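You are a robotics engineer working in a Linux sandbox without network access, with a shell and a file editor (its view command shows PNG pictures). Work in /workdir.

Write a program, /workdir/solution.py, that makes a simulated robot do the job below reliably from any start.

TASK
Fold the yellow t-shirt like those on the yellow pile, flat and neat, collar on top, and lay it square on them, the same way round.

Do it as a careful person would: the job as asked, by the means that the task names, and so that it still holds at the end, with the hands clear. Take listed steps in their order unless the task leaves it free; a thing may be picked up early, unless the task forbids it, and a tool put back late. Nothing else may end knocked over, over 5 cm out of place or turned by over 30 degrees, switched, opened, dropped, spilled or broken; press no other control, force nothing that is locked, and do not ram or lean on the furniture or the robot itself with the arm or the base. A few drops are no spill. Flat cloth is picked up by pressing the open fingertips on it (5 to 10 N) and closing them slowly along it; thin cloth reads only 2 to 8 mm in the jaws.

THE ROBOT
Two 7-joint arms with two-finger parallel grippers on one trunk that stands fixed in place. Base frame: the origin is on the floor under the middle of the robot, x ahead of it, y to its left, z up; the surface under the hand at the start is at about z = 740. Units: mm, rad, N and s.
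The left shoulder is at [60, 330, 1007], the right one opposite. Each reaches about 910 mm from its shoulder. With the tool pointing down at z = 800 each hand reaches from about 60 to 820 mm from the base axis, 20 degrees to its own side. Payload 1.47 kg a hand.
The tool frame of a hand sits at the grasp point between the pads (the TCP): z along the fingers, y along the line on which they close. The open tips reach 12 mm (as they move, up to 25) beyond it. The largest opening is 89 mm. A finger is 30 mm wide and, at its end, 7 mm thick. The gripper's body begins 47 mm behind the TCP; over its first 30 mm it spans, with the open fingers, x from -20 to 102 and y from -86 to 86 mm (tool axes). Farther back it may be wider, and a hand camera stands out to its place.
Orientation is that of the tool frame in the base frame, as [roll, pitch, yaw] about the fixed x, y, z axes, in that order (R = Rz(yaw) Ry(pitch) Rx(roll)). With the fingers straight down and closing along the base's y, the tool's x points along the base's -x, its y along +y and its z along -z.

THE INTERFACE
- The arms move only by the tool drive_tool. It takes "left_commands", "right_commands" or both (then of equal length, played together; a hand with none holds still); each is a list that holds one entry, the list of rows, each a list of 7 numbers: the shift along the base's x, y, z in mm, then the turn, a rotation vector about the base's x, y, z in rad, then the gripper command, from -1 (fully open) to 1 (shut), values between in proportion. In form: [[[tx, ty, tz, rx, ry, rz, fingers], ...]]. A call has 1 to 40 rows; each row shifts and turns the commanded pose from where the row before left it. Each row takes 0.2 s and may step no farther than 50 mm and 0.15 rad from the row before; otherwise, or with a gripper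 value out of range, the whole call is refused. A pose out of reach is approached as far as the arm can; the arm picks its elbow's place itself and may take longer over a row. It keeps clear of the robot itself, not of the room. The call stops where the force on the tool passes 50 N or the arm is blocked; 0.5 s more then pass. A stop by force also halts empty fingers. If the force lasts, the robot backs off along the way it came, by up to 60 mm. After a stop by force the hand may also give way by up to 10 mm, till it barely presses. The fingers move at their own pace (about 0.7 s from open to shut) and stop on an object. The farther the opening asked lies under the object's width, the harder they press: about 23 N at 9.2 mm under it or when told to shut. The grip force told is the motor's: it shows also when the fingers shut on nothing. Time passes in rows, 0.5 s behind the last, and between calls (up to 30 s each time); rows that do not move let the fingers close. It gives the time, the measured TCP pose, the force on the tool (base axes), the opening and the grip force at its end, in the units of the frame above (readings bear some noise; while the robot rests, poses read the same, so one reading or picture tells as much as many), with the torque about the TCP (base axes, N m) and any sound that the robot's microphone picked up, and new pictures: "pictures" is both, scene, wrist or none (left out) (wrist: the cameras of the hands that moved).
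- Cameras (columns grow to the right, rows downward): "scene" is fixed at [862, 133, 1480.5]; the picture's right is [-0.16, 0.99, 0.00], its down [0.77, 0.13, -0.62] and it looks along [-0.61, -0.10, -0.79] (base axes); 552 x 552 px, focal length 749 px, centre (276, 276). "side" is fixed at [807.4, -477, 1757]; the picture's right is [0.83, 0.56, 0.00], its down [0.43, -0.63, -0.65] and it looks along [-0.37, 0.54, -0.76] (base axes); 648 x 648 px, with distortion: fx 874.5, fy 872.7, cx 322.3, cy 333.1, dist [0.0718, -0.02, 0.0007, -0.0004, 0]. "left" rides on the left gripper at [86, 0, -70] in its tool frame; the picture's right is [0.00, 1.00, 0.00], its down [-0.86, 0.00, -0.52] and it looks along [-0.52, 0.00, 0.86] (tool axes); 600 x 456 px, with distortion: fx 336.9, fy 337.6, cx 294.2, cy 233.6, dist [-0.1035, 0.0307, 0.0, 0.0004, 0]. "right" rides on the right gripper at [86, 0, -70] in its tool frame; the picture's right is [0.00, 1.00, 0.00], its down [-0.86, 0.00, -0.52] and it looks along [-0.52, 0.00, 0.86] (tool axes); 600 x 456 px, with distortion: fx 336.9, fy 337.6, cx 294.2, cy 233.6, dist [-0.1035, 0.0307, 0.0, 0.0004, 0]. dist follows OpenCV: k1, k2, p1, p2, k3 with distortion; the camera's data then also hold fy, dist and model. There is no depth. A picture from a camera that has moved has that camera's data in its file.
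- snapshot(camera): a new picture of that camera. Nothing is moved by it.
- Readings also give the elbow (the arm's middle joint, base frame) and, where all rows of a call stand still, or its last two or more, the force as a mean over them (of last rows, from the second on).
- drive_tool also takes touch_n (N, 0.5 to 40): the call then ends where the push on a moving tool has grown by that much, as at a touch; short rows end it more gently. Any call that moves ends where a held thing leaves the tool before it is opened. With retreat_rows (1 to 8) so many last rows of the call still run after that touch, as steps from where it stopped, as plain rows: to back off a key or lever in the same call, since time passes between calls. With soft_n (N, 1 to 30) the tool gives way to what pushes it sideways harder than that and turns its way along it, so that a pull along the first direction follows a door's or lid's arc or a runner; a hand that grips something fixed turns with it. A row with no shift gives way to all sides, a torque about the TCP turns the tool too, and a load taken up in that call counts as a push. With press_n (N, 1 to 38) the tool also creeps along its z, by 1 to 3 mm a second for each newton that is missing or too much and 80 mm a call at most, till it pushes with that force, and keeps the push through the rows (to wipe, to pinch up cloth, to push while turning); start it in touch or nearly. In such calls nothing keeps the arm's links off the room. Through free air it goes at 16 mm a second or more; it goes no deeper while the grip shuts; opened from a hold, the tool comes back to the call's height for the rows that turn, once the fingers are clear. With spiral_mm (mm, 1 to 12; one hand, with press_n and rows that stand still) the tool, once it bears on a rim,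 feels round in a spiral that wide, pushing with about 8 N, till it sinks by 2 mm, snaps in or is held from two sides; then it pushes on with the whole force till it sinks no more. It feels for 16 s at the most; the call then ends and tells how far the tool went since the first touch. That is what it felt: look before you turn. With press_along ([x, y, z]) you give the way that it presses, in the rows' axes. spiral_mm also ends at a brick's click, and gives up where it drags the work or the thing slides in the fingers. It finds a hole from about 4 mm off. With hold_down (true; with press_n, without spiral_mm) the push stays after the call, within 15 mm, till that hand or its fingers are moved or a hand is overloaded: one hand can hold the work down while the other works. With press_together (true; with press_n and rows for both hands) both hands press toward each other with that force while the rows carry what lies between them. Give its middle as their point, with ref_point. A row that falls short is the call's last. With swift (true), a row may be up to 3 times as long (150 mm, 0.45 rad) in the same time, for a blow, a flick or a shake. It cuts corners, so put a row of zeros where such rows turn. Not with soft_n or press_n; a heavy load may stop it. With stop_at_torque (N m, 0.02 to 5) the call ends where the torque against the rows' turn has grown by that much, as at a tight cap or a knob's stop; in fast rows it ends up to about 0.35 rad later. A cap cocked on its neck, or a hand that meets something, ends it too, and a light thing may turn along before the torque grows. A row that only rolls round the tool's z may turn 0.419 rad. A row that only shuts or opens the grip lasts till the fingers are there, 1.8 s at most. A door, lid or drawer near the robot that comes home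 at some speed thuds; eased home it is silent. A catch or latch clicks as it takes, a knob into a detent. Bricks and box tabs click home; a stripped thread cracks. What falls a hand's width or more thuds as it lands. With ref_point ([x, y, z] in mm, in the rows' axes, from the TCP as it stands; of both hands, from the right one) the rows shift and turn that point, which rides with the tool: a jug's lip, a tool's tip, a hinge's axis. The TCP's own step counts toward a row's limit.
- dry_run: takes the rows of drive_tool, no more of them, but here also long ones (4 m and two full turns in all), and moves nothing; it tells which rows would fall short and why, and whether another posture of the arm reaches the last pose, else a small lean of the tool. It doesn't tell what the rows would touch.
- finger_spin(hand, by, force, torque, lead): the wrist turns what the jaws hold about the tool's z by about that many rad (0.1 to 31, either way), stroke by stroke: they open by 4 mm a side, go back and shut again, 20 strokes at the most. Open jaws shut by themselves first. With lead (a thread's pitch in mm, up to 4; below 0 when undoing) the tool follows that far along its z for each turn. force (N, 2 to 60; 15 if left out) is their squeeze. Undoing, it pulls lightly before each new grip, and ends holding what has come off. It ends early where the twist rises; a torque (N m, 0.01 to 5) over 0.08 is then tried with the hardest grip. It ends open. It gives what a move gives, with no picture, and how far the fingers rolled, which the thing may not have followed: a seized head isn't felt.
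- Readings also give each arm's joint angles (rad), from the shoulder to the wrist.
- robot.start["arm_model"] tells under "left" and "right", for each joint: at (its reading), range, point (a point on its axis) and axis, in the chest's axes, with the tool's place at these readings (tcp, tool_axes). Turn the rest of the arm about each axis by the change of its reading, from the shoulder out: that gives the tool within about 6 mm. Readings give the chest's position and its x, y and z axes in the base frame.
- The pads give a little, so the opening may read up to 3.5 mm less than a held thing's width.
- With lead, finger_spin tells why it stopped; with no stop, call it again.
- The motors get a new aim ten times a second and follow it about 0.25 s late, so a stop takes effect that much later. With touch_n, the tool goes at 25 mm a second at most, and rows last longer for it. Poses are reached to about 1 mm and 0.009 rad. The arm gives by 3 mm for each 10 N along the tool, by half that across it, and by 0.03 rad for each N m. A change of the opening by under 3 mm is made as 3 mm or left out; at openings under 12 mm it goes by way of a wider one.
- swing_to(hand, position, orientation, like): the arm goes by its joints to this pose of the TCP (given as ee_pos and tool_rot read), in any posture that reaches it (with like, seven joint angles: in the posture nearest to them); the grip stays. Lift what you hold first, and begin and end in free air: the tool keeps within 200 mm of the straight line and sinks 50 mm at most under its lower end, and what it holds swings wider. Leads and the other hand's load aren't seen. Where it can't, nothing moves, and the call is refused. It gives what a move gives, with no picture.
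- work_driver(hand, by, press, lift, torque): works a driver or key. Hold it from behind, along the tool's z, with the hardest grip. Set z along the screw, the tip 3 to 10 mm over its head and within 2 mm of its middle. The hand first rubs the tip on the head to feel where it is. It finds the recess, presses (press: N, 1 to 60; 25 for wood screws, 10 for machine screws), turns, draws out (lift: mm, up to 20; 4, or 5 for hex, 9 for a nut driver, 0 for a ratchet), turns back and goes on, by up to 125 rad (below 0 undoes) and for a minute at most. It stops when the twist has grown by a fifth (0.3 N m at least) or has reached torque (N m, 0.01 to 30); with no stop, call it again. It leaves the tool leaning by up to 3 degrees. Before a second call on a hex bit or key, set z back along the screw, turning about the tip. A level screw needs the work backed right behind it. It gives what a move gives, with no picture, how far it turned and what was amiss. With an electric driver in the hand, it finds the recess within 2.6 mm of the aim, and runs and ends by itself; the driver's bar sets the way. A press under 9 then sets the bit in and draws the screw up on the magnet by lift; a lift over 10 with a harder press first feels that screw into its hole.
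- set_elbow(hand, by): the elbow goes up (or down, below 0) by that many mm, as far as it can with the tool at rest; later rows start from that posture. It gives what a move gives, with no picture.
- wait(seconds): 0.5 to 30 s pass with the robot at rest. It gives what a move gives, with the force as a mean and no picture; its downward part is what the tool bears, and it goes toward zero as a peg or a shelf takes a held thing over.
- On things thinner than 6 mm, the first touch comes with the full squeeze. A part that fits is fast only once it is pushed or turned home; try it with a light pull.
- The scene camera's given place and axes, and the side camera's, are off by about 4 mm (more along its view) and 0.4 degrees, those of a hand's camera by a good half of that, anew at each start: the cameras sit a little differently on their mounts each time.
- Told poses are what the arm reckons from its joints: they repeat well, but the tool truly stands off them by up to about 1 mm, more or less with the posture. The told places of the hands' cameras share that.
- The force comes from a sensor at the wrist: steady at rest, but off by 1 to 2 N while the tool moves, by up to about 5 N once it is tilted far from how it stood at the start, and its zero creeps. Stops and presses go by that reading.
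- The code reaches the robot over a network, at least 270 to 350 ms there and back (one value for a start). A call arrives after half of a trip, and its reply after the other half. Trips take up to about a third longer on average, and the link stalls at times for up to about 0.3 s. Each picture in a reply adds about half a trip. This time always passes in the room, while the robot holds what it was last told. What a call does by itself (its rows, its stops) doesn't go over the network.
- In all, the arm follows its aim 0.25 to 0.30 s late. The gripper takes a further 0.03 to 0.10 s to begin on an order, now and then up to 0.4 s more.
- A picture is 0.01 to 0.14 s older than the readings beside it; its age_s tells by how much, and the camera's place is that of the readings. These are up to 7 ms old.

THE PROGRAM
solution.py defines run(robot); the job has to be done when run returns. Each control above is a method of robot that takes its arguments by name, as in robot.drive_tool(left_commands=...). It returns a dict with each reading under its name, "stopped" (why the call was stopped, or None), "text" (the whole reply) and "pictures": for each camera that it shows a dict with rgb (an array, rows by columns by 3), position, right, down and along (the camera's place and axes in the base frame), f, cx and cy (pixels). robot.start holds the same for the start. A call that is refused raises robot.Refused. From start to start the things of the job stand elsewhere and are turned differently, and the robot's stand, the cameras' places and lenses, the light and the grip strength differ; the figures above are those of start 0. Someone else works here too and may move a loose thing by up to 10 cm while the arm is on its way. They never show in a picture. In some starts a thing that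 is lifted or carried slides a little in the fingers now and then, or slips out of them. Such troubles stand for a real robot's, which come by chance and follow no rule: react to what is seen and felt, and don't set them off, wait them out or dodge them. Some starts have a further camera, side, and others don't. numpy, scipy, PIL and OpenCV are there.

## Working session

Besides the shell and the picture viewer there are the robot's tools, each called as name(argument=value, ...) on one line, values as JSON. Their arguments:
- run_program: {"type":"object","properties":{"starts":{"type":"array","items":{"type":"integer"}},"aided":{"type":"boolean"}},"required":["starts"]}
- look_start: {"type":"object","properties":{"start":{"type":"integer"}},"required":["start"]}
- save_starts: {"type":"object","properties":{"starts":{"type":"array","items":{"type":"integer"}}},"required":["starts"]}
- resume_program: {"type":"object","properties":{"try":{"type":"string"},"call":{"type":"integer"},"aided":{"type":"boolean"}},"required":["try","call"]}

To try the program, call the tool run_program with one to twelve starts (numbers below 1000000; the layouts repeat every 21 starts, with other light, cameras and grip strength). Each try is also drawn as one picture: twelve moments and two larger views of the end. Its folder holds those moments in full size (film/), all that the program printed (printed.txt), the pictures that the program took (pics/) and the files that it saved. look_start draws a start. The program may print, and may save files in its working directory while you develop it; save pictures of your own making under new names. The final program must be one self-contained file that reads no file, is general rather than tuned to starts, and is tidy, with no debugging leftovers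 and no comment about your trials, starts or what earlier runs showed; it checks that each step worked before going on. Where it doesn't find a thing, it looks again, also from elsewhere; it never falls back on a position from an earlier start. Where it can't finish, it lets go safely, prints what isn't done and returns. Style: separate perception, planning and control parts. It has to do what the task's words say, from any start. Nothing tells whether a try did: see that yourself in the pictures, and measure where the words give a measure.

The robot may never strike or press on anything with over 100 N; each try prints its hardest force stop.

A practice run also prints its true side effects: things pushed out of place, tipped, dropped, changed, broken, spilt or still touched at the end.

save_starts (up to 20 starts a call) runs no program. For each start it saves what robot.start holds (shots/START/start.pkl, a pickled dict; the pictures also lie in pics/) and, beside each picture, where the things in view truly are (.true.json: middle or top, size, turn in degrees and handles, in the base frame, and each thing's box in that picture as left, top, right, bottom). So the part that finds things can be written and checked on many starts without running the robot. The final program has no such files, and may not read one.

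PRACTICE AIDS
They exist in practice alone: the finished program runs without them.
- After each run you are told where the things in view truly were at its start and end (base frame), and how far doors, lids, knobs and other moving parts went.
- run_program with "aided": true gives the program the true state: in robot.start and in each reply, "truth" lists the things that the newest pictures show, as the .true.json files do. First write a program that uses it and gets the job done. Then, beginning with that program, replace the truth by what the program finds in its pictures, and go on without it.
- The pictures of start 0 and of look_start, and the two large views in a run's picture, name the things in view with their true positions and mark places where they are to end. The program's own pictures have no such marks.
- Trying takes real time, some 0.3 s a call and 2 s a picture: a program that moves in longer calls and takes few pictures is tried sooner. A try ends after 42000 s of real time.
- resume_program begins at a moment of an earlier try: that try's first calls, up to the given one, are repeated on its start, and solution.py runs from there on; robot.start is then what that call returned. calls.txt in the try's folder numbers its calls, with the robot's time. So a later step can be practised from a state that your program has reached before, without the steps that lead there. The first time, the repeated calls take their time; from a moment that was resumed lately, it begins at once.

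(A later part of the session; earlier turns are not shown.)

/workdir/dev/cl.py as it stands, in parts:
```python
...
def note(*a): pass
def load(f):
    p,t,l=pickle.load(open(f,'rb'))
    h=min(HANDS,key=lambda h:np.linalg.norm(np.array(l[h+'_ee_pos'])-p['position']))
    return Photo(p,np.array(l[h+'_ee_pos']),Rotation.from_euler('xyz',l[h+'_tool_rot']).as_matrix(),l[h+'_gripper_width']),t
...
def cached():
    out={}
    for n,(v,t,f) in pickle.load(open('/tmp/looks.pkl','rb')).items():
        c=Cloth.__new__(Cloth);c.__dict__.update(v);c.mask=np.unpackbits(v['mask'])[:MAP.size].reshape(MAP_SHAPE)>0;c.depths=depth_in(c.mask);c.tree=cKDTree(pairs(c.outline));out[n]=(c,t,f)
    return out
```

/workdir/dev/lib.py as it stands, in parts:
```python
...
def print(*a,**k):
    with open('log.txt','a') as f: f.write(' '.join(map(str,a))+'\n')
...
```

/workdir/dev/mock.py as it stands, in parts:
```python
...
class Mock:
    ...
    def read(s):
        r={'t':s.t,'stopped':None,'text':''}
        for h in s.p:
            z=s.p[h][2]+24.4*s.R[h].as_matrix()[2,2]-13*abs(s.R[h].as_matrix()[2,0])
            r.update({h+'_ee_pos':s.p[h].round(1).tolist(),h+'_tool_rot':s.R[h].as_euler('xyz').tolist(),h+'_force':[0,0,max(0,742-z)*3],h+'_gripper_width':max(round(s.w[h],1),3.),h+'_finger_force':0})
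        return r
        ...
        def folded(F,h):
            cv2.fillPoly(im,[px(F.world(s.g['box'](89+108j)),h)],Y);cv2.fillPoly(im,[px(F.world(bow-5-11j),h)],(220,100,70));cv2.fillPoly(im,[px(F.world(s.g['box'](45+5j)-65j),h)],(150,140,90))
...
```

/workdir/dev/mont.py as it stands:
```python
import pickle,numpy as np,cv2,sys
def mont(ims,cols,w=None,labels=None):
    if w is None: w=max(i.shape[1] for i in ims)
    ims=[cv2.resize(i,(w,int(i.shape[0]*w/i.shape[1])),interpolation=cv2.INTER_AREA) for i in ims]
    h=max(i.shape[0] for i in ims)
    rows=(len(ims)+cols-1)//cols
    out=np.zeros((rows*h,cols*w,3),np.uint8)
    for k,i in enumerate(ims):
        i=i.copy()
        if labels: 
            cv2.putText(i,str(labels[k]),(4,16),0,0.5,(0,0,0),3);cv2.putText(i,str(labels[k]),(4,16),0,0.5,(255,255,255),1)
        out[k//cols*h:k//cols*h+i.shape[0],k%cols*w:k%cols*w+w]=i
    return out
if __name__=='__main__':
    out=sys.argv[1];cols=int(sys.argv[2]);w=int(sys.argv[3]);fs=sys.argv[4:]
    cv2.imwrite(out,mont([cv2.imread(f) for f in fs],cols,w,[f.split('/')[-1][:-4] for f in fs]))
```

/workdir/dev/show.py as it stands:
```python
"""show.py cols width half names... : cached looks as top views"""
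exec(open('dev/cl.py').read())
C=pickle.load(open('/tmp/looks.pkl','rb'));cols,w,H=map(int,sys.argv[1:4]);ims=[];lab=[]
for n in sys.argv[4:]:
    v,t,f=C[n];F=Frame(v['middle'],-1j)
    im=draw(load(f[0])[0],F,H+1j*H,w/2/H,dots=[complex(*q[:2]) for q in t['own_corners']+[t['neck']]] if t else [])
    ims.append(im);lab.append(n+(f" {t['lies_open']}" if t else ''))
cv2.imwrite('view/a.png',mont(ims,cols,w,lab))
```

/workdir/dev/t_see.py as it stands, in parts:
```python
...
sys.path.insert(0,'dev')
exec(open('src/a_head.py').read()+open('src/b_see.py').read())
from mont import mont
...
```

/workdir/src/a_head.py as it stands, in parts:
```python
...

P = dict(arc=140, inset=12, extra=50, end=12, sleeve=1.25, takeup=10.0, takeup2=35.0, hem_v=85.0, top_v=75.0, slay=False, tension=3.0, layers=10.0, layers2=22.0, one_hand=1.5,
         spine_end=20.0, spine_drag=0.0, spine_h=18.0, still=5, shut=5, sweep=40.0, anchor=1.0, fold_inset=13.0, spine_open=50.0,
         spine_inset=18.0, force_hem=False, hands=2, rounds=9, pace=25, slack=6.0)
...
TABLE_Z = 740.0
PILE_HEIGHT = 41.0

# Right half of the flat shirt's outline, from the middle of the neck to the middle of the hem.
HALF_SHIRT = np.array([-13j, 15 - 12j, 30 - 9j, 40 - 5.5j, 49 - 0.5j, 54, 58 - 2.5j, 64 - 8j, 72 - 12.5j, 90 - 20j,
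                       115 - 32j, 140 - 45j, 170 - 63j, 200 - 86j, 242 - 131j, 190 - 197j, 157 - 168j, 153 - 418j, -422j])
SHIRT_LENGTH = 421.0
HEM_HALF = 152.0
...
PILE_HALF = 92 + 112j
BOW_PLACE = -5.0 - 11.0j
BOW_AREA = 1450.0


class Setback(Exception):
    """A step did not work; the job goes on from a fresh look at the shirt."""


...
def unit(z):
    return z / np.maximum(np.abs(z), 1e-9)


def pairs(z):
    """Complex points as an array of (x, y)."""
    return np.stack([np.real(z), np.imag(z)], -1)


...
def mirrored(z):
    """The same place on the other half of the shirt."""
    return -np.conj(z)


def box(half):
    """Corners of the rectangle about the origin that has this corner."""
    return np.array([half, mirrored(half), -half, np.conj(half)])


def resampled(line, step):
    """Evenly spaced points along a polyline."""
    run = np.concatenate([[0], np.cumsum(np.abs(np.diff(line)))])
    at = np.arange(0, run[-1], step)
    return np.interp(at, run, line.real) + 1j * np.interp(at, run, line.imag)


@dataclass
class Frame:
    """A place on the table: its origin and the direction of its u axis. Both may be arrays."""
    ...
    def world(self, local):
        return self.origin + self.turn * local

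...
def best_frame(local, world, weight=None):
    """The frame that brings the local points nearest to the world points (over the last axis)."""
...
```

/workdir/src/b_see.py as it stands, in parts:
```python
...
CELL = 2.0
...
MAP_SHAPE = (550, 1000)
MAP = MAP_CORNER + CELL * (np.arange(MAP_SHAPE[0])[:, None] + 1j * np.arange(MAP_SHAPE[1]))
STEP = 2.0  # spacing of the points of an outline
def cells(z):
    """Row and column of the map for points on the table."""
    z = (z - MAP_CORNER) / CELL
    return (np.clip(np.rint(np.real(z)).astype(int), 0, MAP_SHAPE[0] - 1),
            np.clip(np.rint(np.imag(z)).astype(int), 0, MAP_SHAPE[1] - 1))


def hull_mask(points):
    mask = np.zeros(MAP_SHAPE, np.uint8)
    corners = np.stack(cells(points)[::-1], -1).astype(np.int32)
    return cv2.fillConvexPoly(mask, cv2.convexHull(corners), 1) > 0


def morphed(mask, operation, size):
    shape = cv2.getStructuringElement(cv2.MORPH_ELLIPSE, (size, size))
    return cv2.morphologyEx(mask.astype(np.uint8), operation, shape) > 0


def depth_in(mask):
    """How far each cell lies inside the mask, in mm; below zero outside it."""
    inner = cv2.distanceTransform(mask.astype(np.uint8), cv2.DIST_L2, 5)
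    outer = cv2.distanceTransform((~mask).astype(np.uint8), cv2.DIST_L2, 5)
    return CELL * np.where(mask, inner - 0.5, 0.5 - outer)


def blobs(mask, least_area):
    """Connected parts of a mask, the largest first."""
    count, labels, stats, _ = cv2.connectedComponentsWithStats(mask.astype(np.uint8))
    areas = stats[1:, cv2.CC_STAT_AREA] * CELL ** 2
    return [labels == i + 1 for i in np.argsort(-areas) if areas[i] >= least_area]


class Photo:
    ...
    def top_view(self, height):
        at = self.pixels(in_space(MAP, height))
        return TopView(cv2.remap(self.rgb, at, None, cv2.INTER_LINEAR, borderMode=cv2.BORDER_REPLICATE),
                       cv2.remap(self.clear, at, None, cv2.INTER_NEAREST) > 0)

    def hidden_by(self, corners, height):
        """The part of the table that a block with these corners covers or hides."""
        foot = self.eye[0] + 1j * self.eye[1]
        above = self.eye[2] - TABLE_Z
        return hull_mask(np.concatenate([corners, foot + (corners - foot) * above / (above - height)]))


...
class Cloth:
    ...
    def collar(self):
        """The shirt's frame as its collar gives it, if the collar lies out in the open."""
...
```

```bash
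cd /workdir; grep -H "passed its limit" runs/*/log.txt | sed -E 's/\(the readings.*//; s/runs.//; s/log.txt: *//' | cut -c1-260; echo; grep -B7 "passed its limit at 88" runs/011_start13/log.txt | cut -c1-220; grep -h "STOP" runs/011*/log.txt | sed -E 's/.*STOP stopped in row [0-9]+ //; s/[0-9]+/N/g' | cut -c1-150 | sort | uniq -c; grep -h "fell short\|would\|short" runs/011*/log.txt | cut -c1-420 | head -8
```

```text
010_start13/#24 drive1 t=43.8/443 l:[287.5  65.6 767.3]F[-8.3  3.  21.6]w32.0 r:[472.5 -40.7 769.5]F[0.1 0.4 2. ]w6.8 STOP stopped in row 1 (left hand): the force on the tool passed its limit at 64 N 
011_start13/#17 drive10 t=29.8/115 l:[287.   67.8 767.9]F[-6.6  2.6 13. ]w26.5 r:[472.5 -42.6 769. ]F[0.  0.4 2. ]w26.5 STOP stopped in row 7 (left hand): the force on the tool passed its limit at 88 N 
011_start13/#34 drive10 t=61.6/323 l:[286.9  71.7 767.7]F[-5.8  3.4 14.1]w7.2 r:[478.3 -45.4 769.6]F[-0.1 -0.1  0.8]w7.9 STOP stopped in row 9 (left hand): the force on the tool passed its limit at 67 N 

      #12 drive2 t=21.5/20 l:[287.7  70.4 876.1]F[0.  0.2 0. ]w44.8 r:[471.2 -43.5 876.6]F[-0.2  0.3  0.4]w45.2  
      #13 snap p05_left open=0.24
      changed 160.00
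      #14 snap p06_right open=0.24
      changed 0.00
      #15 drive2 t=23.8/24 l:[287.8  70.1 820.4]F[ 0.   0.1 -0.3]w44.8 r:[470.7 -44.8 819.4]F[0.5 0.6 0.2]w45.2  
      #16 drive5 t=26.5/54 l:[288.1  70.7 774.6]F[ 0.2  0.  -0.3]w44.8 r:[470.6 -44.4 774.5]F[-0.1 -0.1  0. ]w45.2  
      #17 drive10 t=29.8/115 l:[287.   67.8 767.9]F[-6.6  2.6 13. ]w26.5 r:[472.5 -42.6 769. ]F[0.  0.4 2. ]w26.5 STOP stopped in row 7 (left hand): the force on the tool passed its limit at 88 N (the readings are from a
      1   #N swingN t=N.N/N l:[ N.N  N.N N. ]F[ N.  -N.N  N.N]wN.N STOP stopped (left hand): the arm was blocked (forearm on something outside); the commanded
      1   #N swingN t=N.N/N l:[ N.N  N.N N.N]F[ N.N -N.N  N.N]wN.N STOP stopped (left hand): the arm was blocked (forearm on something outside); the commanded
      3 (left hand): the arm was blocked (forearm on something outside); the commanded pose is now the measured one 
      1 (left hand): the arm was blocked; the commanded pose is now the measured one 
     13 (left hand): the force on the tool changed by as much as was asked; the commanded pose now lies on the row's line, as far along as the tool got 
      2 (left hand): the force on the tool passed its limit at N N (the readings are from after the stop); the commanded pose is now the measured one 
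     13 (right hand): the force on the tool changed by as much as was asked; the commanded pose now lies on the row's line, as far along as the tool got 
      1 (right hand): the held thing left the tool; the commanded pose is now the measured one 
    #49 drive13 t=134.1/1040 l:[ 521.6  -32.3 1022.6]F[ 0.  -0.2  0.1]w34.0 r:[ 603.2 -167.8 1008.4]F[0.6 0.  0. ]w34.4  right hand out of reach, approached as far as the arm can: row 9 (row 9: joint 6, 7 at its end (1 is at the shoulder); short by 19.0 mm and 0.0 rad)
    #61 drive40 t=172.6/1299 l:[723.6 127.3 967.9]F[-1.2 -0.4 -0.1]w2.3 r:[523.2  40.3 986.9]F[ 1.5  0.4 -0.3]w2.9  right hand out of reach, approached as far as the arm can: row 35 (row 35: joint 7 at its end (1 is at the shoulder); short by 10.0 mm and 0.122 rad)
    #62 drive9 t=175.3/1329 l:[702.  211.  896.2]F[-0.9 -0.5 -0.3]w2.3 r:[502.2 121.5 912.3]F[ 1.5  0.3 -0.5]w2.9  right hand out of reach, approached as far as the arm can: row 5 (row 5: joint 7 at its end (1 is at the shoulder); short by 4.0 mm and 0.0 rad)
    !! lay Setback('the left hand fell short of its goal')
  !! spread Setback('the left hand fell short of its goal')
  #64 drive2 t=177.6/1351 r:[502.1 121.4 918.3]F[ 0.5 -0.1 -0.1]w34.0  right hand out of reach, approached as far as the arm can: row 1 (row 1: joint 7 at its end (1 is at the shoulder); short by 6.0 mm and 0.0 rad)
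  !! let_go Setback('the right hand fell short of its goal')
    raise Setback(f"the {hand} hand fell short of its goal")
```

```bash
cd /workdir; python - <<'E'
import pickle
s=pickle.load(open('shots/7/start.pkl','rb'))
print([k for k in s])
import pprint; pprint.pprint(s['arm_model'],width=200,compact=True)
x=pickle.load(open('runs/011_start13/p05_left.pkl','rb'))
print(x[2]['text'])
E
```

```text
['stopped', 'text', 't', 'left_ee_pos', 'left_tool_rot', 'left_force', 'left_torque', 'left_gripper_width', 'left_finger_force', 'left_joint angles', 'left_elbow', 'right_ee_pos', 'right_tool_rot', 'right_force', 'right_torque', 'right_gripper_width', 'right_finger_force', 'right_joint angles', 'right_elbow', 'chest position', 'chest axes', 'pictures', 'arm_model']
{'left': {'at': [1.08909, -0.52849, -0.42481, 2.12546, -0.21049, 1.50657, -2.41047],
          'axis': [[0.0, 0.0, -1.0], [0.8862, 0.4633, 0.0], [0.2336, -0.4468, -0.8636], [0.6426, 0.7375, -0.2078], [-0.7434, 0.6658, 0.0643], [0.6672, 0.7449, 0.0008], [-0.0005, -0.0007, 1.0]],
          'point': [[60.0, 330.0, 0.0], [60.0, 330.0, 0.0], [-8.4, 460.9, 253.0], [29.9, 434.3, 277.2], [298.9, 215.1, 330.8], [298.9, 215.1, 330.8], [355.5, 164.4, 233.8]],
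          'range': [[-3.05433, 3.05433], [-2.02458, 2.05949], [-3.05433, 3.05433], [-0.05236, 3.15905], [-3.05433, 3.05433], [-1.65806, 3.10669], [-3.05433, 3.05433]],
          'slides': [False, False, False, False, False, False, False],
          'tcp': [355.6, 164.5, 84.0],
          'tool_axes': [[-1.0, -0.0007, -0.0005], [-0.0007, 1.0, 0.0007], [0.0005, 0.0007, -1.0]]},
 'right': {'at': [0.52831, -0.09058, 0.00052, 1.90189, 0.0007, 1.32977, -2.61415],
           'axis': [[0.0, 0.0, 1.0], [-0.5041, 0.8636, 0.0], [-0.0782, -0.0456, 0.9959], [-0.5046, 0.8634, 0.0], [0.8385, 0.49, -0.2382], [-0.5044, 0.8635, 0.0006], [0.0001, 0.0008, -1.0]],
           'point': [[60.0, -330.0, 0.0], [60.0, -330.0, 0.0], [37.1, -343.4, 291.8], [82.2, -317.0, 296.5], [385.4, -139.8, 290.2], [385.4, -139.8, 290.2], [451.0, -101.4, 193.3]],
           'range': [[-3.05433, 3.05433], [-2.02458, 2.05949], [-3.05433, 3.05433], [-0.05236, 3.15905], [-3.05433, 3.05433], [-1.65806, 3.10669], [-3.05433, 3.05433]],
           'slides': [False, False, False, False, False, False, False],
           'tcp': [451.0, -101.3, 43.5],
           'tool_axes': [[-1.0, -0.0013, -0.0001], [-0.0013, 1.0, 0.0008], [0.0001, 0.0008, -1.0]]}}
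t: 21.5
left_ee_pos: [287.7, 70.4, 876.1]
left_tool_rot: [-3.14, -0.201, -0.559]
left_force: [0.0, 0.2, 0.0]
left_torque: [-0.03, 0.0, 0.0]
left_gripper_width: 44.8
left_finger_force: 0.0
left_joint angles: [0.379, -0.471, 0.545, 2.779, 0.302, 0.602, 0.103]
left_elbow: [-36.0, 338.9, 1288.9]
right_ee_pos: [471.2, -43.5, 876.6]
right_tool_rot: [-3.136, -0.197, -0.553]
right_force: [-0.2, 0.3, 0.4]
right_torque: [-0.03, -0.03, 0.01]
right_gripper_width: 45.2
right_finger_force: 0.2
right_joint angles: [0.169, 0.195, 0.518, 2.126, -0.391, 0.812, 1.496]
right_elbow: [156.0, -286.9, 1286.0]
left joints allow a turn about the tool's z of: [4.189, -3.491]
right joints allow a turn about the tool's z of: [1.571, -4.887]
chest position: [-0.1, 0.1, 1006.9]
chest axes: [[1.0, 0.0, 0.0001], [0.0, 1.0, -0.0001], [-0.0001, 0.0001, 1.0]]
```

```bash
cd /workdir; python - <<'E'
import pickle,cv2,numpy as np
ims=[pickle.load(open(f'runs/013_start7/{n}.pkl','rb'))[0]['rgb'][...,::-1] for n in ('p11_left','p12_right','p14_right')]
cv2.imwrite('view/a.png',np.hstack(ims))
E
cat runs/013_start7/log.txt | cut -c1-230 | tail -42
```

```text
  #19 drive3 t=302.0/369 l:[609.7 -36.  784.4]F[ 0.2  0.5 -0.6]w34.4 r:[468.3 -44.  787.1]F[ 2.5 -1.9  0. ]w33.6  
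  #20 drive6 t=304.1/410 l:[611.1 -67.4 893.3]F[ 0.4  0.7 -1.2]w34.0 r:[470.6 -76.2 897. ]F[ 2.4 -1.8 -0.2]w33.6  
< fold True
> find_pile
  #21 drive13 t=308.4/413 l:[ 346.9  368.6 1147.1]F[0.2 0.7 0. ]w88.8 r:[ 513.5 -257.7 1085.2]F[ 1.1 -0.9  0.1]w88.8  
  #22 drive1 t=309.5/414 r:[ 513.5 -257.7 1085.1]F[ 1.2 -0.8  0. ]w88.8  
  #23 snap p07_right open=0.27
< find_pile F[(571,-250) -73]
> look
  #24 drive6 t=313.0/418 l:[ 478.9  161.4 1215. ]F[0. 1. 0.]w88.8 r:[ 346.  -369.6 1146.2]F[ 0.6 -0.2  0.4]w88.8  
  #25 drive1 t=314.9/420 l:[ 478.9  159.9 1214.8]F[0.  0.9 0.1]w88.8  
  #26 snap p08_left open=0.27
form F[(550,-92) -170] 237.77 {1: np.float64(87.00576035057516), -1: np.float64(94.76030859764782)}
> deliver Form
  delivery [left right] 0.48
  delivery [left] 0.20
  delivery [right] 0.03
  deliver {l:P[(450,114) h0 yaw10 lean0.80@10] r:P[(585,134) h0 yaw10 lean0.20@10]} {l:P[(677,-146) h289 yaw-72 lean0.80@-72] r:P[(717,-276) h289 yaw-72 lean0.30@-6]} {l:P[(449,-216) h59 yaw-72 lean0.70@-75] r:P[(490,-346) h59 yaw
  > take {l:P[(450,114) h0 yaw10 lean0.80@10] r:P[(585,134) h0 yaw10 lean0.20@10]} 50.00 20.00
    #27 drive14 t=321.1/426 l:[432.8 111.1 936.2]F[0.4 1.3 0.3]w50.0 r:[580.8 131.9 936.5]F[ 0.5 -0.5  0.1]w50.0  
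    #28 drive2 t=323.3/428 l:[432.6 111.1 876.5]F[0.2 1.3 0.5]w50.0 r:[579.5 134.3 877.2]F[ 0.6 -0.6  0.1]w50.0  
    #29 snap p09_left open=0.27
    changed 0.00
    #30 snap p10_right open=0.27
    changed 0.00
    #31 drive2 t=325.8/432 l:[433.4 111.4 831.1]F[0.3 1.3 0.4]w50.0 r:[580.  134.  830.7]F[ 0.4 -0.3  0.1]w50.0  
    #32 drive5 t=328.7/450 l:[432.6 111.5 786.6]F[0.3 1.3 0.5]w50.0 r:[579.7 132.8 786.9]F[ 0.6 -0.5  0.2]w50.0  
    #33 drive10 t=333.4/569 l:[432.4 111.  772.7]F[0.  0.6 5.3]w7.2 r:[580.6 134.7 775.6]F[ 0.  -0.3  5.7]w8.0  
  #34 drive24 t=339.3/768 l:[ 671.5 -129.1 1052.5]F[-0.1  0.5  0.5]w4.8 r:[ 708.7 -277.  1052.1]F[0.6 0.  0. ]w7.2  
  #35 snap p11_left open=0.09
  #36 snap p12_right open=0.09
  #37 snap p13_scene open=0.09
  #38 drive25 t=347.0/1062 l:[ 444.2 -200.4  827.3]F[0.  0.6 1.1]w4.8 r:[ 482.1 -346.   826.7]F[1.1 0.2 0.5]w7.2  
  #39 drive3 t=348.5/1113 l:[ 429.6 -205.7  826.1]F[-0.5  1.1  0.6]w34.0 r:[ 465.9 -351.2  826.2]F[ 0.8 -0.7  0.3]w34.4  
  #40 drive6 t=351.4/1159 l:[ 398.8 -214.9  936.9]F[-0.6  1.   0.8]w34.0 r:[ 437.2 -360.4  935.4]F[ 0.9 -0.8  0.3]w34.4  
< deliver True
> inspect
  #41 drive15 t=356.1/1163 l:[ 345.9  369.1 1145.4]F[ 0.   0.7 -0.1]w88.4 r:[ 513.1 -258.3 1085.1]F[ 0.9 -1.   0.1]w88.8  
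  #42 drive1 t=357.2/1164 r:[ 513.2 -258.3 1085.2]F[ 0.9 -1.1  0. ]w88.8  
  #43 snap p14_right open=0.3
  top (1,9) 0.27
< inspect True
```

View /workdir/view/a.png

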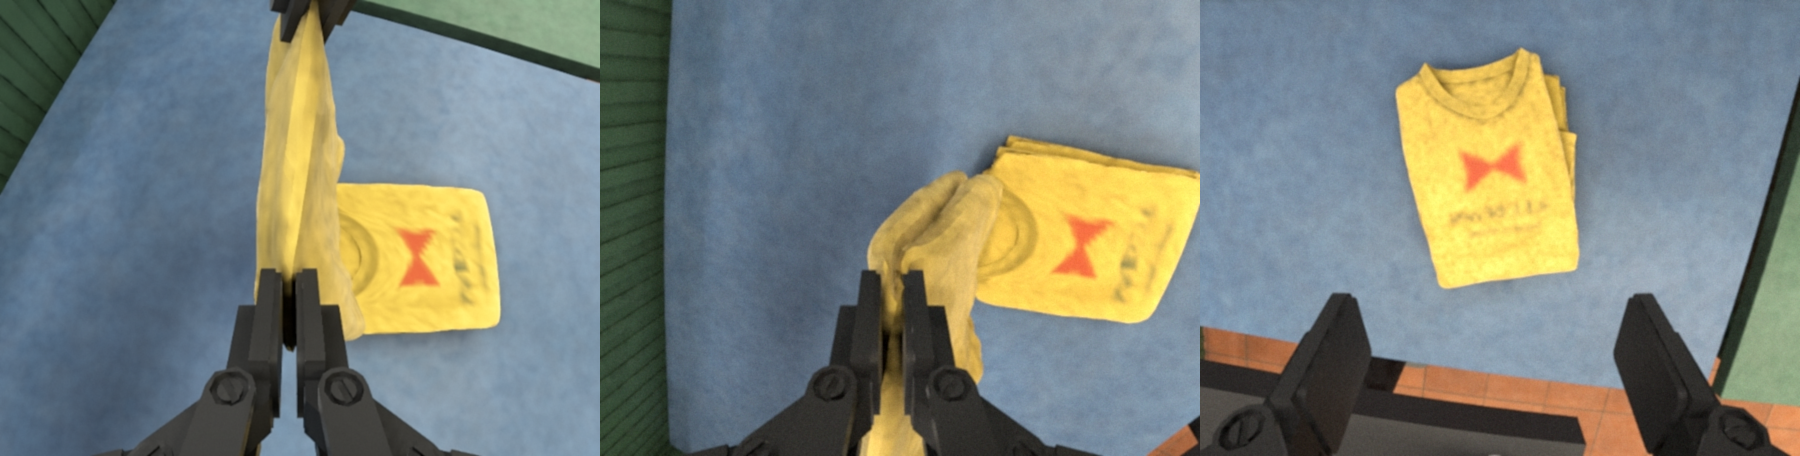

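```bash
cd /workdir; rm -rf dev/src_v2; cp -r src dev/src_v2; python - <<'E'
s=open('src/b_see.py').read()
a=s.index('@dataclass\nclass Form:'); 
head=s[:a]
tail='''def overhang(photo, table, pile, allowed):
    """The area of the cloth on the pile that reaches farther than allowed beyond the pile's edges."""
    yellow = morphed(photo.top_view(0).yellow & table.top, cv2.MORPH_OPEN, 3)
    room = photo.hidden_by(pile.world(box(PILE_HALF + allowed * (1 + 1j))), PILE_HEIGHT + PACKET_HEIGHT)
    return sum((part & ~room).sum() * CELL ** 2 for part in blobs(yellow, 6000) if (part & room).any())


@dataclass
class Form:
    """A shirt that lies square with its back up, flat or on its way to being folded."""
    frame: Frame
    length: float
    folded: dict  # for each side (1 or -1) that is folded in, how far its fold lies from the middle line

    @property
    def doubled(self):
        return self.length < 0.75 * SHIRT_LENGTH


class Cloth:
    """The loose shirt as it lies on the table, from one or more pictures."""

    def __init__(self, photos, table, pile):
        cloth, red, known, behind_pile = (np.zeros(MAP_SHAPE, bool) for _ in range(4))
        self.pile_corners = pile.world(box(PILE_HALF + 12 + 12j))
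        self.on_table = table.margins > 12
        for photo in photos:
            view = photo.top_view(4.0)
            hidden = photo.hidden_by(self.pile_corners, PILE_HEIGHT)
            new = view.seen & ~hidden & ~known
            cloth |= new & view.yellow
            red |= new & view.red & self.on_table
            known |= new
            behind_pile |= hidden
        parts = blobs(morphed(cloth & (table.margins > -40), cv2.MORPH_OPEN, 3), 6000)
        parts = [part for part in parts if table.top[part].mean() > 0.4]
        self.found = bool(parts)
        if not self.found:
            return
        self.mask = ndimage.binary_fill_holes(morphed(parts[0] | (red & hull_mask(MAP[parts[0]])), cv2.MORPH_CLOSE, 3))
        self.depths = depth_in(self.mask)
        self.area = self.mask.sum() * CELL ** 2
        self.middle = MAP[self.mask].mean()
        self.print_area = (red & self.mask).sum() * CELL ** 2
        self.unseen = MAP[morphed(self.mask, cv2.MORPH_DILATE, 5) & ~known & ~behind_pile]
        self.outline = self.traced()
        self.tree = cKDTree(pairs(self.outline))

    # ---- the outline

    def traced(self):
        """The outline, clockwise as seen from above."""
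        contours, _ = cv2.findContours(self.mask.astype(np.uint8), cv2.RETR_EXTERNAL, cv2.CHAIN_APPROX_NONE)
        columns, rows = max(contours, key=len)[:, 0].T
        line = ndimage.gaussian_filter1d(MAP[rows, columns], 1.0, mode="wrap")
        if np.sum(np.imag(np.conj(line) * np.roll(line, -1))) > 0:
            line = line[::-1]
        line = line + 0.5j * CELL * unit(np.roll(line, -1) - np.roll(line, 1))
        return resampled(np.append(line, line[0]), STEP)

    def depth(self, points):
        """How far points lie inside the outline."""
        return self.depths[cells(points)]

    def nearest(self, points):
        """Indices of the outline's points that are nearest to these."""
        return self.tree.query(pairs(points))[1]

    def onward(self, index, run):
        """The index of the outline's point so many mm farther clockwise."""
        return (index + np.rint(np.divide(run, STEP)).astype(int)) % len(self.outline)

    def along(self, index, run=0.0):
        """The outline's point so many mm clockwise from the one with this index."""
        return self.outline[self.onward(index, run)]

    def inward(self, index, span=16.0):
        """The direction into the cloth at a point of the outline."""
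        return -1j * unit(self.along(index, span) - self.along(index, -span))

    def tips(self, least_bend=0.7):
        """Indices of the corners that stand out of the outline."""
        index = np.arange(len(self.outline))
        before, after = self.outline - self.along(index, -36), self.along(index, 36) - self.outline
        bend = -np.angle(after / before)
        peaks = bend == ndimage.maximum_filter1d(bend, 25, mode="wrap")
        return index[peaks & (bend > least_bend)]

    def edge(self, frame, side, levels):
        """How far the cloth reaches to one side of a frame at these values of v."""
        local = frame.local(self.outline)
        near = np.abs(local.imag - np.asarray(levels)[..., None]) < 3
        return np.where(near, side * local.real, 0).max(-1)

    def end(self, frame, across):
        """The lowest v that the cloth reaches at these values of u."""
        return -self.edge(Frame(frame.origin, -1j * frame.turn), 1, across)

    # ---- the shirt's parts

    def settle(self, shape, frame):
        """Move a frame so that its shape lies on the outline; gives the misfit and the frame."""
        for _ in range(20):
            index = self.nearest(frame.world(shape))
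            gaps = np.abs(self.along(index) - frame.world(shape))
            frame = best_frame(shape, self.along(index), 1 / (1 + (gaps / 6) ** 2))
        askew = np.angle(-1j * frame.turn * (shape[6:] - shape[:-6]) / self.inward(index[3:-3], 6))
        return float(np.sqrt(np.mean(gaps ** 2) + np.mean((10 * askew) ** 2))), frame

    def matches(self, shape, most):
        """Frames that lay a stretch of the shirt's upper outline on this one, as (misfit, frame); the best first."""
        runs = self.along(np.arange(len(self.outline))[:, None], STEP * np.arange(len(shape)))
        frames = best_frame(shape, runs)
        rough = np.abs(frames.origin[:, None] + frames.turn[:, None] * shape - runs).mean(1)
        dips = np.flatnonzero(rough == ndimage.minimum_filter1d(rough, 15, mode="wrap"))
        fits = [self.settle(shape, Frame(frames.origin[i], frames.turn[i])) for i in dips[np.argsort(rough[dips])[:8]]]
        return sorted((fit for fit in fits if fit[0] < most and self.depth(fit[1].world(CHEST)).min() > 0), key=lambda fit: fit[0])

    def neck(self):
        """The index of the middle of the neck, found by the collar or by a shoulder with its sleeve."""
        for shapes, most in (([COLLAR_SHAPE], 3.1), (SHOULDER_SHAPES, P["half"])):
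            fits = [fit for shape in shapes for fit in self.matches(shape, most)]
            if fits:
                return self.nearest(min(fits, key=lambda fit: fit[0])[1].world(HALF_SHAPE[0]))
        return None

    def hem(self):
        """The hem's corners, right and left as seen with the collar upward, if the hem lies out in the open."""
        found = []
        tips = self.tips()
        for first in tips:
            for second in tips:
                right, left = self.along(first), self.along(second)
                run = STEP * ((second - first) % len(self.outline))
                if not 1.7 * HEM_HALF < abs(right - left) < 2.2 * HEM_HALF or run > 1.2 * abs(right - left):
                    continue
                frame = Frame((right + left) / 2, unit(right - left))
                edge = frame.local(self.along(first, np.arange(0, run, 10))).imag
                up = np.arange(40, 170, 20)
                sides = np.append(frame.local(self.along(first, -up)), mirrored(frame.local(self.along(second, up))))
                misfit = max(np.abs(edge).max(), 0.7 * np.abs(sides.real - abs(right - left) / 2).max())
                if misfit < 26 and sides.imag.min() > 15:
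                    found.append((misfit, right, left))
        return min(found, key=lambda hem: hem[0])[1:] if found else None

    # ---- how far the folding has come

    def form(self, meant):
        """The shirt's form, or None if it does not lie square with its back up.

        A fold looks like a tuck under the shirt, so only the folds of the form that was meant count.
        """
        if self.print_area > 150:
            return None
        collars = [frame for _, frame in self.matches(COLLAR_SHAPE, P["loose"])]
        if meant is None:
            forms = [self.flat_form(collar) for collar in collars]
        else:
            collars = [collar for collar in collars if abs(np.angle(collar.turn / meant.frame.turn)) < 0.4]
            forms = [self.folded_form(frame, meant.folded) for frame in collars + [meant.frame]]
        return next((form for form in forms if form is not None), None)

    def length(self, frame):
        return -np.median(self.end(frame, np.arange(-60, 61, 15)))

    def lies_open(self, frame, side):
        """Whether one side of the trunk is spread out."""
        trunk = side * TRUNK_SIDE.real + 1j * TRUNK_SIDE.imag
        return self.depth(frame.world(trunk)).min() > -10 and self.edge(frame, side, [-280, -330, -380]).max() < HEM_HALF + 25

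    def flat_form(self, collar):
        hem = self.hem()
        if hem is None:
            return None
        frame = Frame(collar.origin, -1j * unit(collar.origin - np.mean(hem)))
        askew = np.abs(np.angle(np.array([collar.turn, hem[0] - hem[1]]) / frame.turn)).max()
        if askew < 0.13 and abs(self.length(frame) - SHIRT_LENGTH) < 24 and all(self.lies_open(frame, side) for side in (1, -1)):
            return Form(frame, self.length(frame), {})
        return None

    def folded_form(self, frame, sides):
        length = self.length(frame)
        if abs(length - SHIRT_LENGTH) > 26 and (len(sides) < 2 or abs(length - PACKET_LENGTH) > 24):
            return None
        levels = np.linspace(-55, 30 - length, 15)
        slopes = {}
        for side in sides:
            reach = self.edge(frame, side, levels)
            slope, offset = np.polyfit(levels, reach, 1)
            if np.abs(offset + slope * levels - reach).max() < 11 and abs(slope) < 0.15 and abs(reach[:4].mean() - PILE_HALF.real) < 22:
                slopes[side] = -side * slope
        if slopes:
            frame = Frame(frame.origin, frame.turn * np.exp(1j * np.mean(list(slopes.values()))))
        if not all(self.lies_open(frame, side) for side in {1, -1} - set(slopes)):
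            return None
        return Form(frame, length, {side: self.edge(frame, side, levels).mean() for side in slopes})

    # ---- where to take hold

    def corner_grip(self, frame, side, inset):
        """A place so far (u + iv) inside a lower corner, in the frame."""
        local = frame.local(self.outline)
        local = local[local.imag < local.imag.min() + 90]
        corner = local[np.argmax(side * local.real - local.imag)]
        reach = self.edge(frame, side, corner.imag + max(inset.imag, 18))
        return side * (reach - inset.real) + 1j * (self.end(frame, corner.real - side * max(inset.real, 18)) + inset.imag)

    def sleeve_grip(self, frame, side, inset):
        """A place so far inside the outer end of a sleeve's upper edge, in the frame."""
        local = frame.local(self.outline)
        index = np.argmax(side * local.real + P["sleeve"] * local.imag - 1e3 * ~self.on_table[cells(self.outline)])
        return frame.local(self.along(index) + inset * self.inward(index))

    def still_at(self, photo, point):
        """Whether a closer picture shows the cloth about this point where it was."""
        view = photo.top_view(4.0)
        near = (np.abs(MAP - point) < 110) & self.on_table & ~photo.hidden_by(self.pile_corners, PILE_HEIGHT)
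        changed = (view.blue & (self.depths > 14)) | (view.yellow & (self.depths < -26))
        note("changed", float((near & changed).sum() * CELL ** 2))
        return (near & changed).sum() * CELL ** 2 < 900


def both_halves(half):
    """A stretch of outline from the right half of it, which begins on the shirt's middle line."""
    return np.concatenate([mirrored(half[:0:-1]), half])


HALF_SHAPE = resampled(HALF_SHIRT, STEP)
SHIRT_SHAPE = both_halves(HALF_SHAPE)
COLLAR_SHAPE = both_halves(HALF_SHAPE[:43])
SHOULDER_SHAPES = [HALF_SHAPE[12:185], mirrored(HALF_SHAPE[184:11:-1])]
CHEST = both_halves(np.array([-190j, 50 - 170j, 60 - 110j, 55 - 60j]))
TRUNK_SIDE = np.array([-15j, 50 - 3j, 90 - 21j, 120 - 38j, 138 - 80j, 142 - 170j, 140 - 250j, 138 - 330j, 130 - 395j])
'''
open('src/b_see.py','w').write(head+tail)
h=open('src/a_head.py').read()
a=h.index('P = dict(');b=h.index('HANDS =')
h=h[:a]+'''P = dict(arc=150, inset=12, extra=50, end=12, sleeve=0.7, takeup=10.0, takeup2=14.0, tension=3.0, layers=10.0, layers2=20.0,
         one_side=1.2, one_cross=3.0, one_carry=3.0, half=5.0, loose=4.5, spine_end=20.0, spine_h=18.0, still=5, shut=7, sweep=40.0,
         fold_inset=13.0, spine_open=50.0, spine_inset=18.0, rounds=11, pace=25, slack=6.0, tip_open=40.0)
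'''+h[b:]
h=h.replace('PILE_HEIGHT = 41.0\n','')
h=h.replace('''BOW_AREA = 1450.0
''','''BOW_AREA = 1450.0
PILE_HEIGHT = 41.0

# The folded shirt as it lies on the table. It gets longer by the cloth that is pinched up at its spine.
PACKET_LENGTH, PACKET_HEIGHT = 215.0, 20.0
''')
open('src/a_head.py','w').write(h)
E
cat > dev/t7.py <<'E'
exec(open('dev/cl.py').read())
C=cached()
rows=[]
for n,(c,t,f) in C.items():
    if not t: continue
    c.on_table=np.ones(MAP_SHAPE,bool)
    neck=complex(*t['neck'][:2])
    def d(fs): return (fs[0][0],abs(fs[0][1].world(-13j)-neck)) if fs else (99,0)
    a=d(c.matches(COLLAR_SHAPE,9));b=d(sorted([x for s in SHOULDER_SHAPES for x in c.matches(s,12)],key=lambda x:x[0]))
    fm=c.form(None)
    rows.append((n,t['lies_open'],*a,*b,fm is not None,c.hem() is not None,c.print_area>150))
print('half fits where the collar is not found:')
print(' | '.join(f"{r[0]} o{r[1]} {r[4]:.1f} e{r[5]:.0f}" for r in sorted(rows,key=lambda r:r[4]) if r[2]>=3.1 and r[4]<9))
print('flat candidates:')
print(' | '.join(f"{r[0]} o{r[1]} c{r[2]:.1f} e{r[3]:.0f} {'F' if r[6] else '-'}{'H' if r[7] else '-'}{'P' if r[8] else ''}" for r in rows if r[1]>.8 or r[6]))
E
python dev/t7.py
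```

```text
half fits where the collar is not found:
011/17/6 o0.53 1.9 e6 | 011/18/1 o0.62 1.9 e5 | 011/1/1 o0.67 2.1 e9 | 011/1/2 o0.68 2.2 e2 | 011/8/7 o0.9 2.3 e18 | 010/18/1 o0.6 2.4 e4 | 011/5/1 o0.69 2.4 e5 | 011/8/5 o0.89 2.6 e23 | 011/5/2 o0.69 2.6 e6 | 011/2/1 o0.64 2.7 e4 | 011/1/3 o0.73 2.7 e14 | 011/8/1 o0.67 2.8 e1 | 010/15/1 o0.67 2.8 e1 | 011/8/6 o0.88 2.9 e19 | 011/3/4 o0.68 2.9 e4 | 011/3/5 o0.68 2.9 e3 | 011/3/1 o0.68 2.9 e4 | 011/3/3 o0.68 3.0 e3 | 011/8/3 o0.9 3.0 e25 | 011/2/2 o0.64 3.0 e1 | 011/3/2 o0.68 3.2 e4 | 011/8/4 o0.9 3.2 e25 | 011/8/8 o0.89 3.2 e17 | 011/10/1 o0.68 3.3 e4 | 011/17/2 o0.64 4.2 e302 | 010/2/2 o0.84 4.7 e45 | 011/16/2 o0.89 4.7 e24 | 010/17/2 o0.78 4.8 e302 | 011/3/6 o0.54 5.0 e202 | 010/7/2 o0.84 5.1 e356 | 011/3/7 o0.54 5.1 e202 | 011/3/8 o0.54 5.2 e202 | 010/8/2 o0.71 5.7 e237 | 011/2/5 o0.79 5.8 e313 | 010/3/2 o0.63 5.9 e193 | 011/5/5 o0.68 5.9 e172 | 011/5/3 o0.64 5.9 e139 | 011/8/2 o0.66 6.0 e194 | 011/17/4 o0.71 6.1 e139 | 011/16/4 o0.68 6.2 e171 | 011/13/3 o0.52 7.6 e75 | 011/13/8 o0.52 7.8 e212 | 011/13/7 o0.52 7.8 e75 | 011/13/6 o0.52 7.8 e75 | 011/13/4 o0.52 7.8 e75 | 011/13/5 o0.52 7.9 e75
flat candidates:
010/2/2 o0.84 c4.9 e318 -H | 010/5/2 o0.88 c2.4 e7 FH | 010/7/2 o0.84 c3.5 e111 -H | 011/1/5 o0.87 c1.3 e1 FH | 011/1/6 o0.91 c1.8 e3 FH | 011/16/2 o0.89 c4.6 e6 -H | 011/16/3 o0.92 c1.3 e3 FH | 011/2/4 o0.83 c2.9 e6 -- | 011/2/6 o0.91 c0.9 e0 FH | 011/5/4 o0.9 c1.5 e7 FH | 011/7/2 o0.91 c1.7 e5 FH | 011/7/3 o0.89 c1.0 e6 FH | 011/8/3 o0.9 c4.7 e89 -H | 011/8/4 o0.9 c4.6 e11 -H | 011/8/5 o0.89 c4.6 e357 -H | 011/8/6 o0.88 c4.1 e9 FH | 011/8/7 o0.9 c3.8 e10 FH | 011/8/8 o0.89 c3.3 e8 FH
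```

```bash
cd /workdir; python dev/show.py 4 450 290 011/8/3 011/8/4 011/8/5 011/8/6 011/8/7 011/8/8 011/16/2 011/16/3 011/1/5 011/1/6 011/2/6 011/5/4
```

```text
(no output)
```

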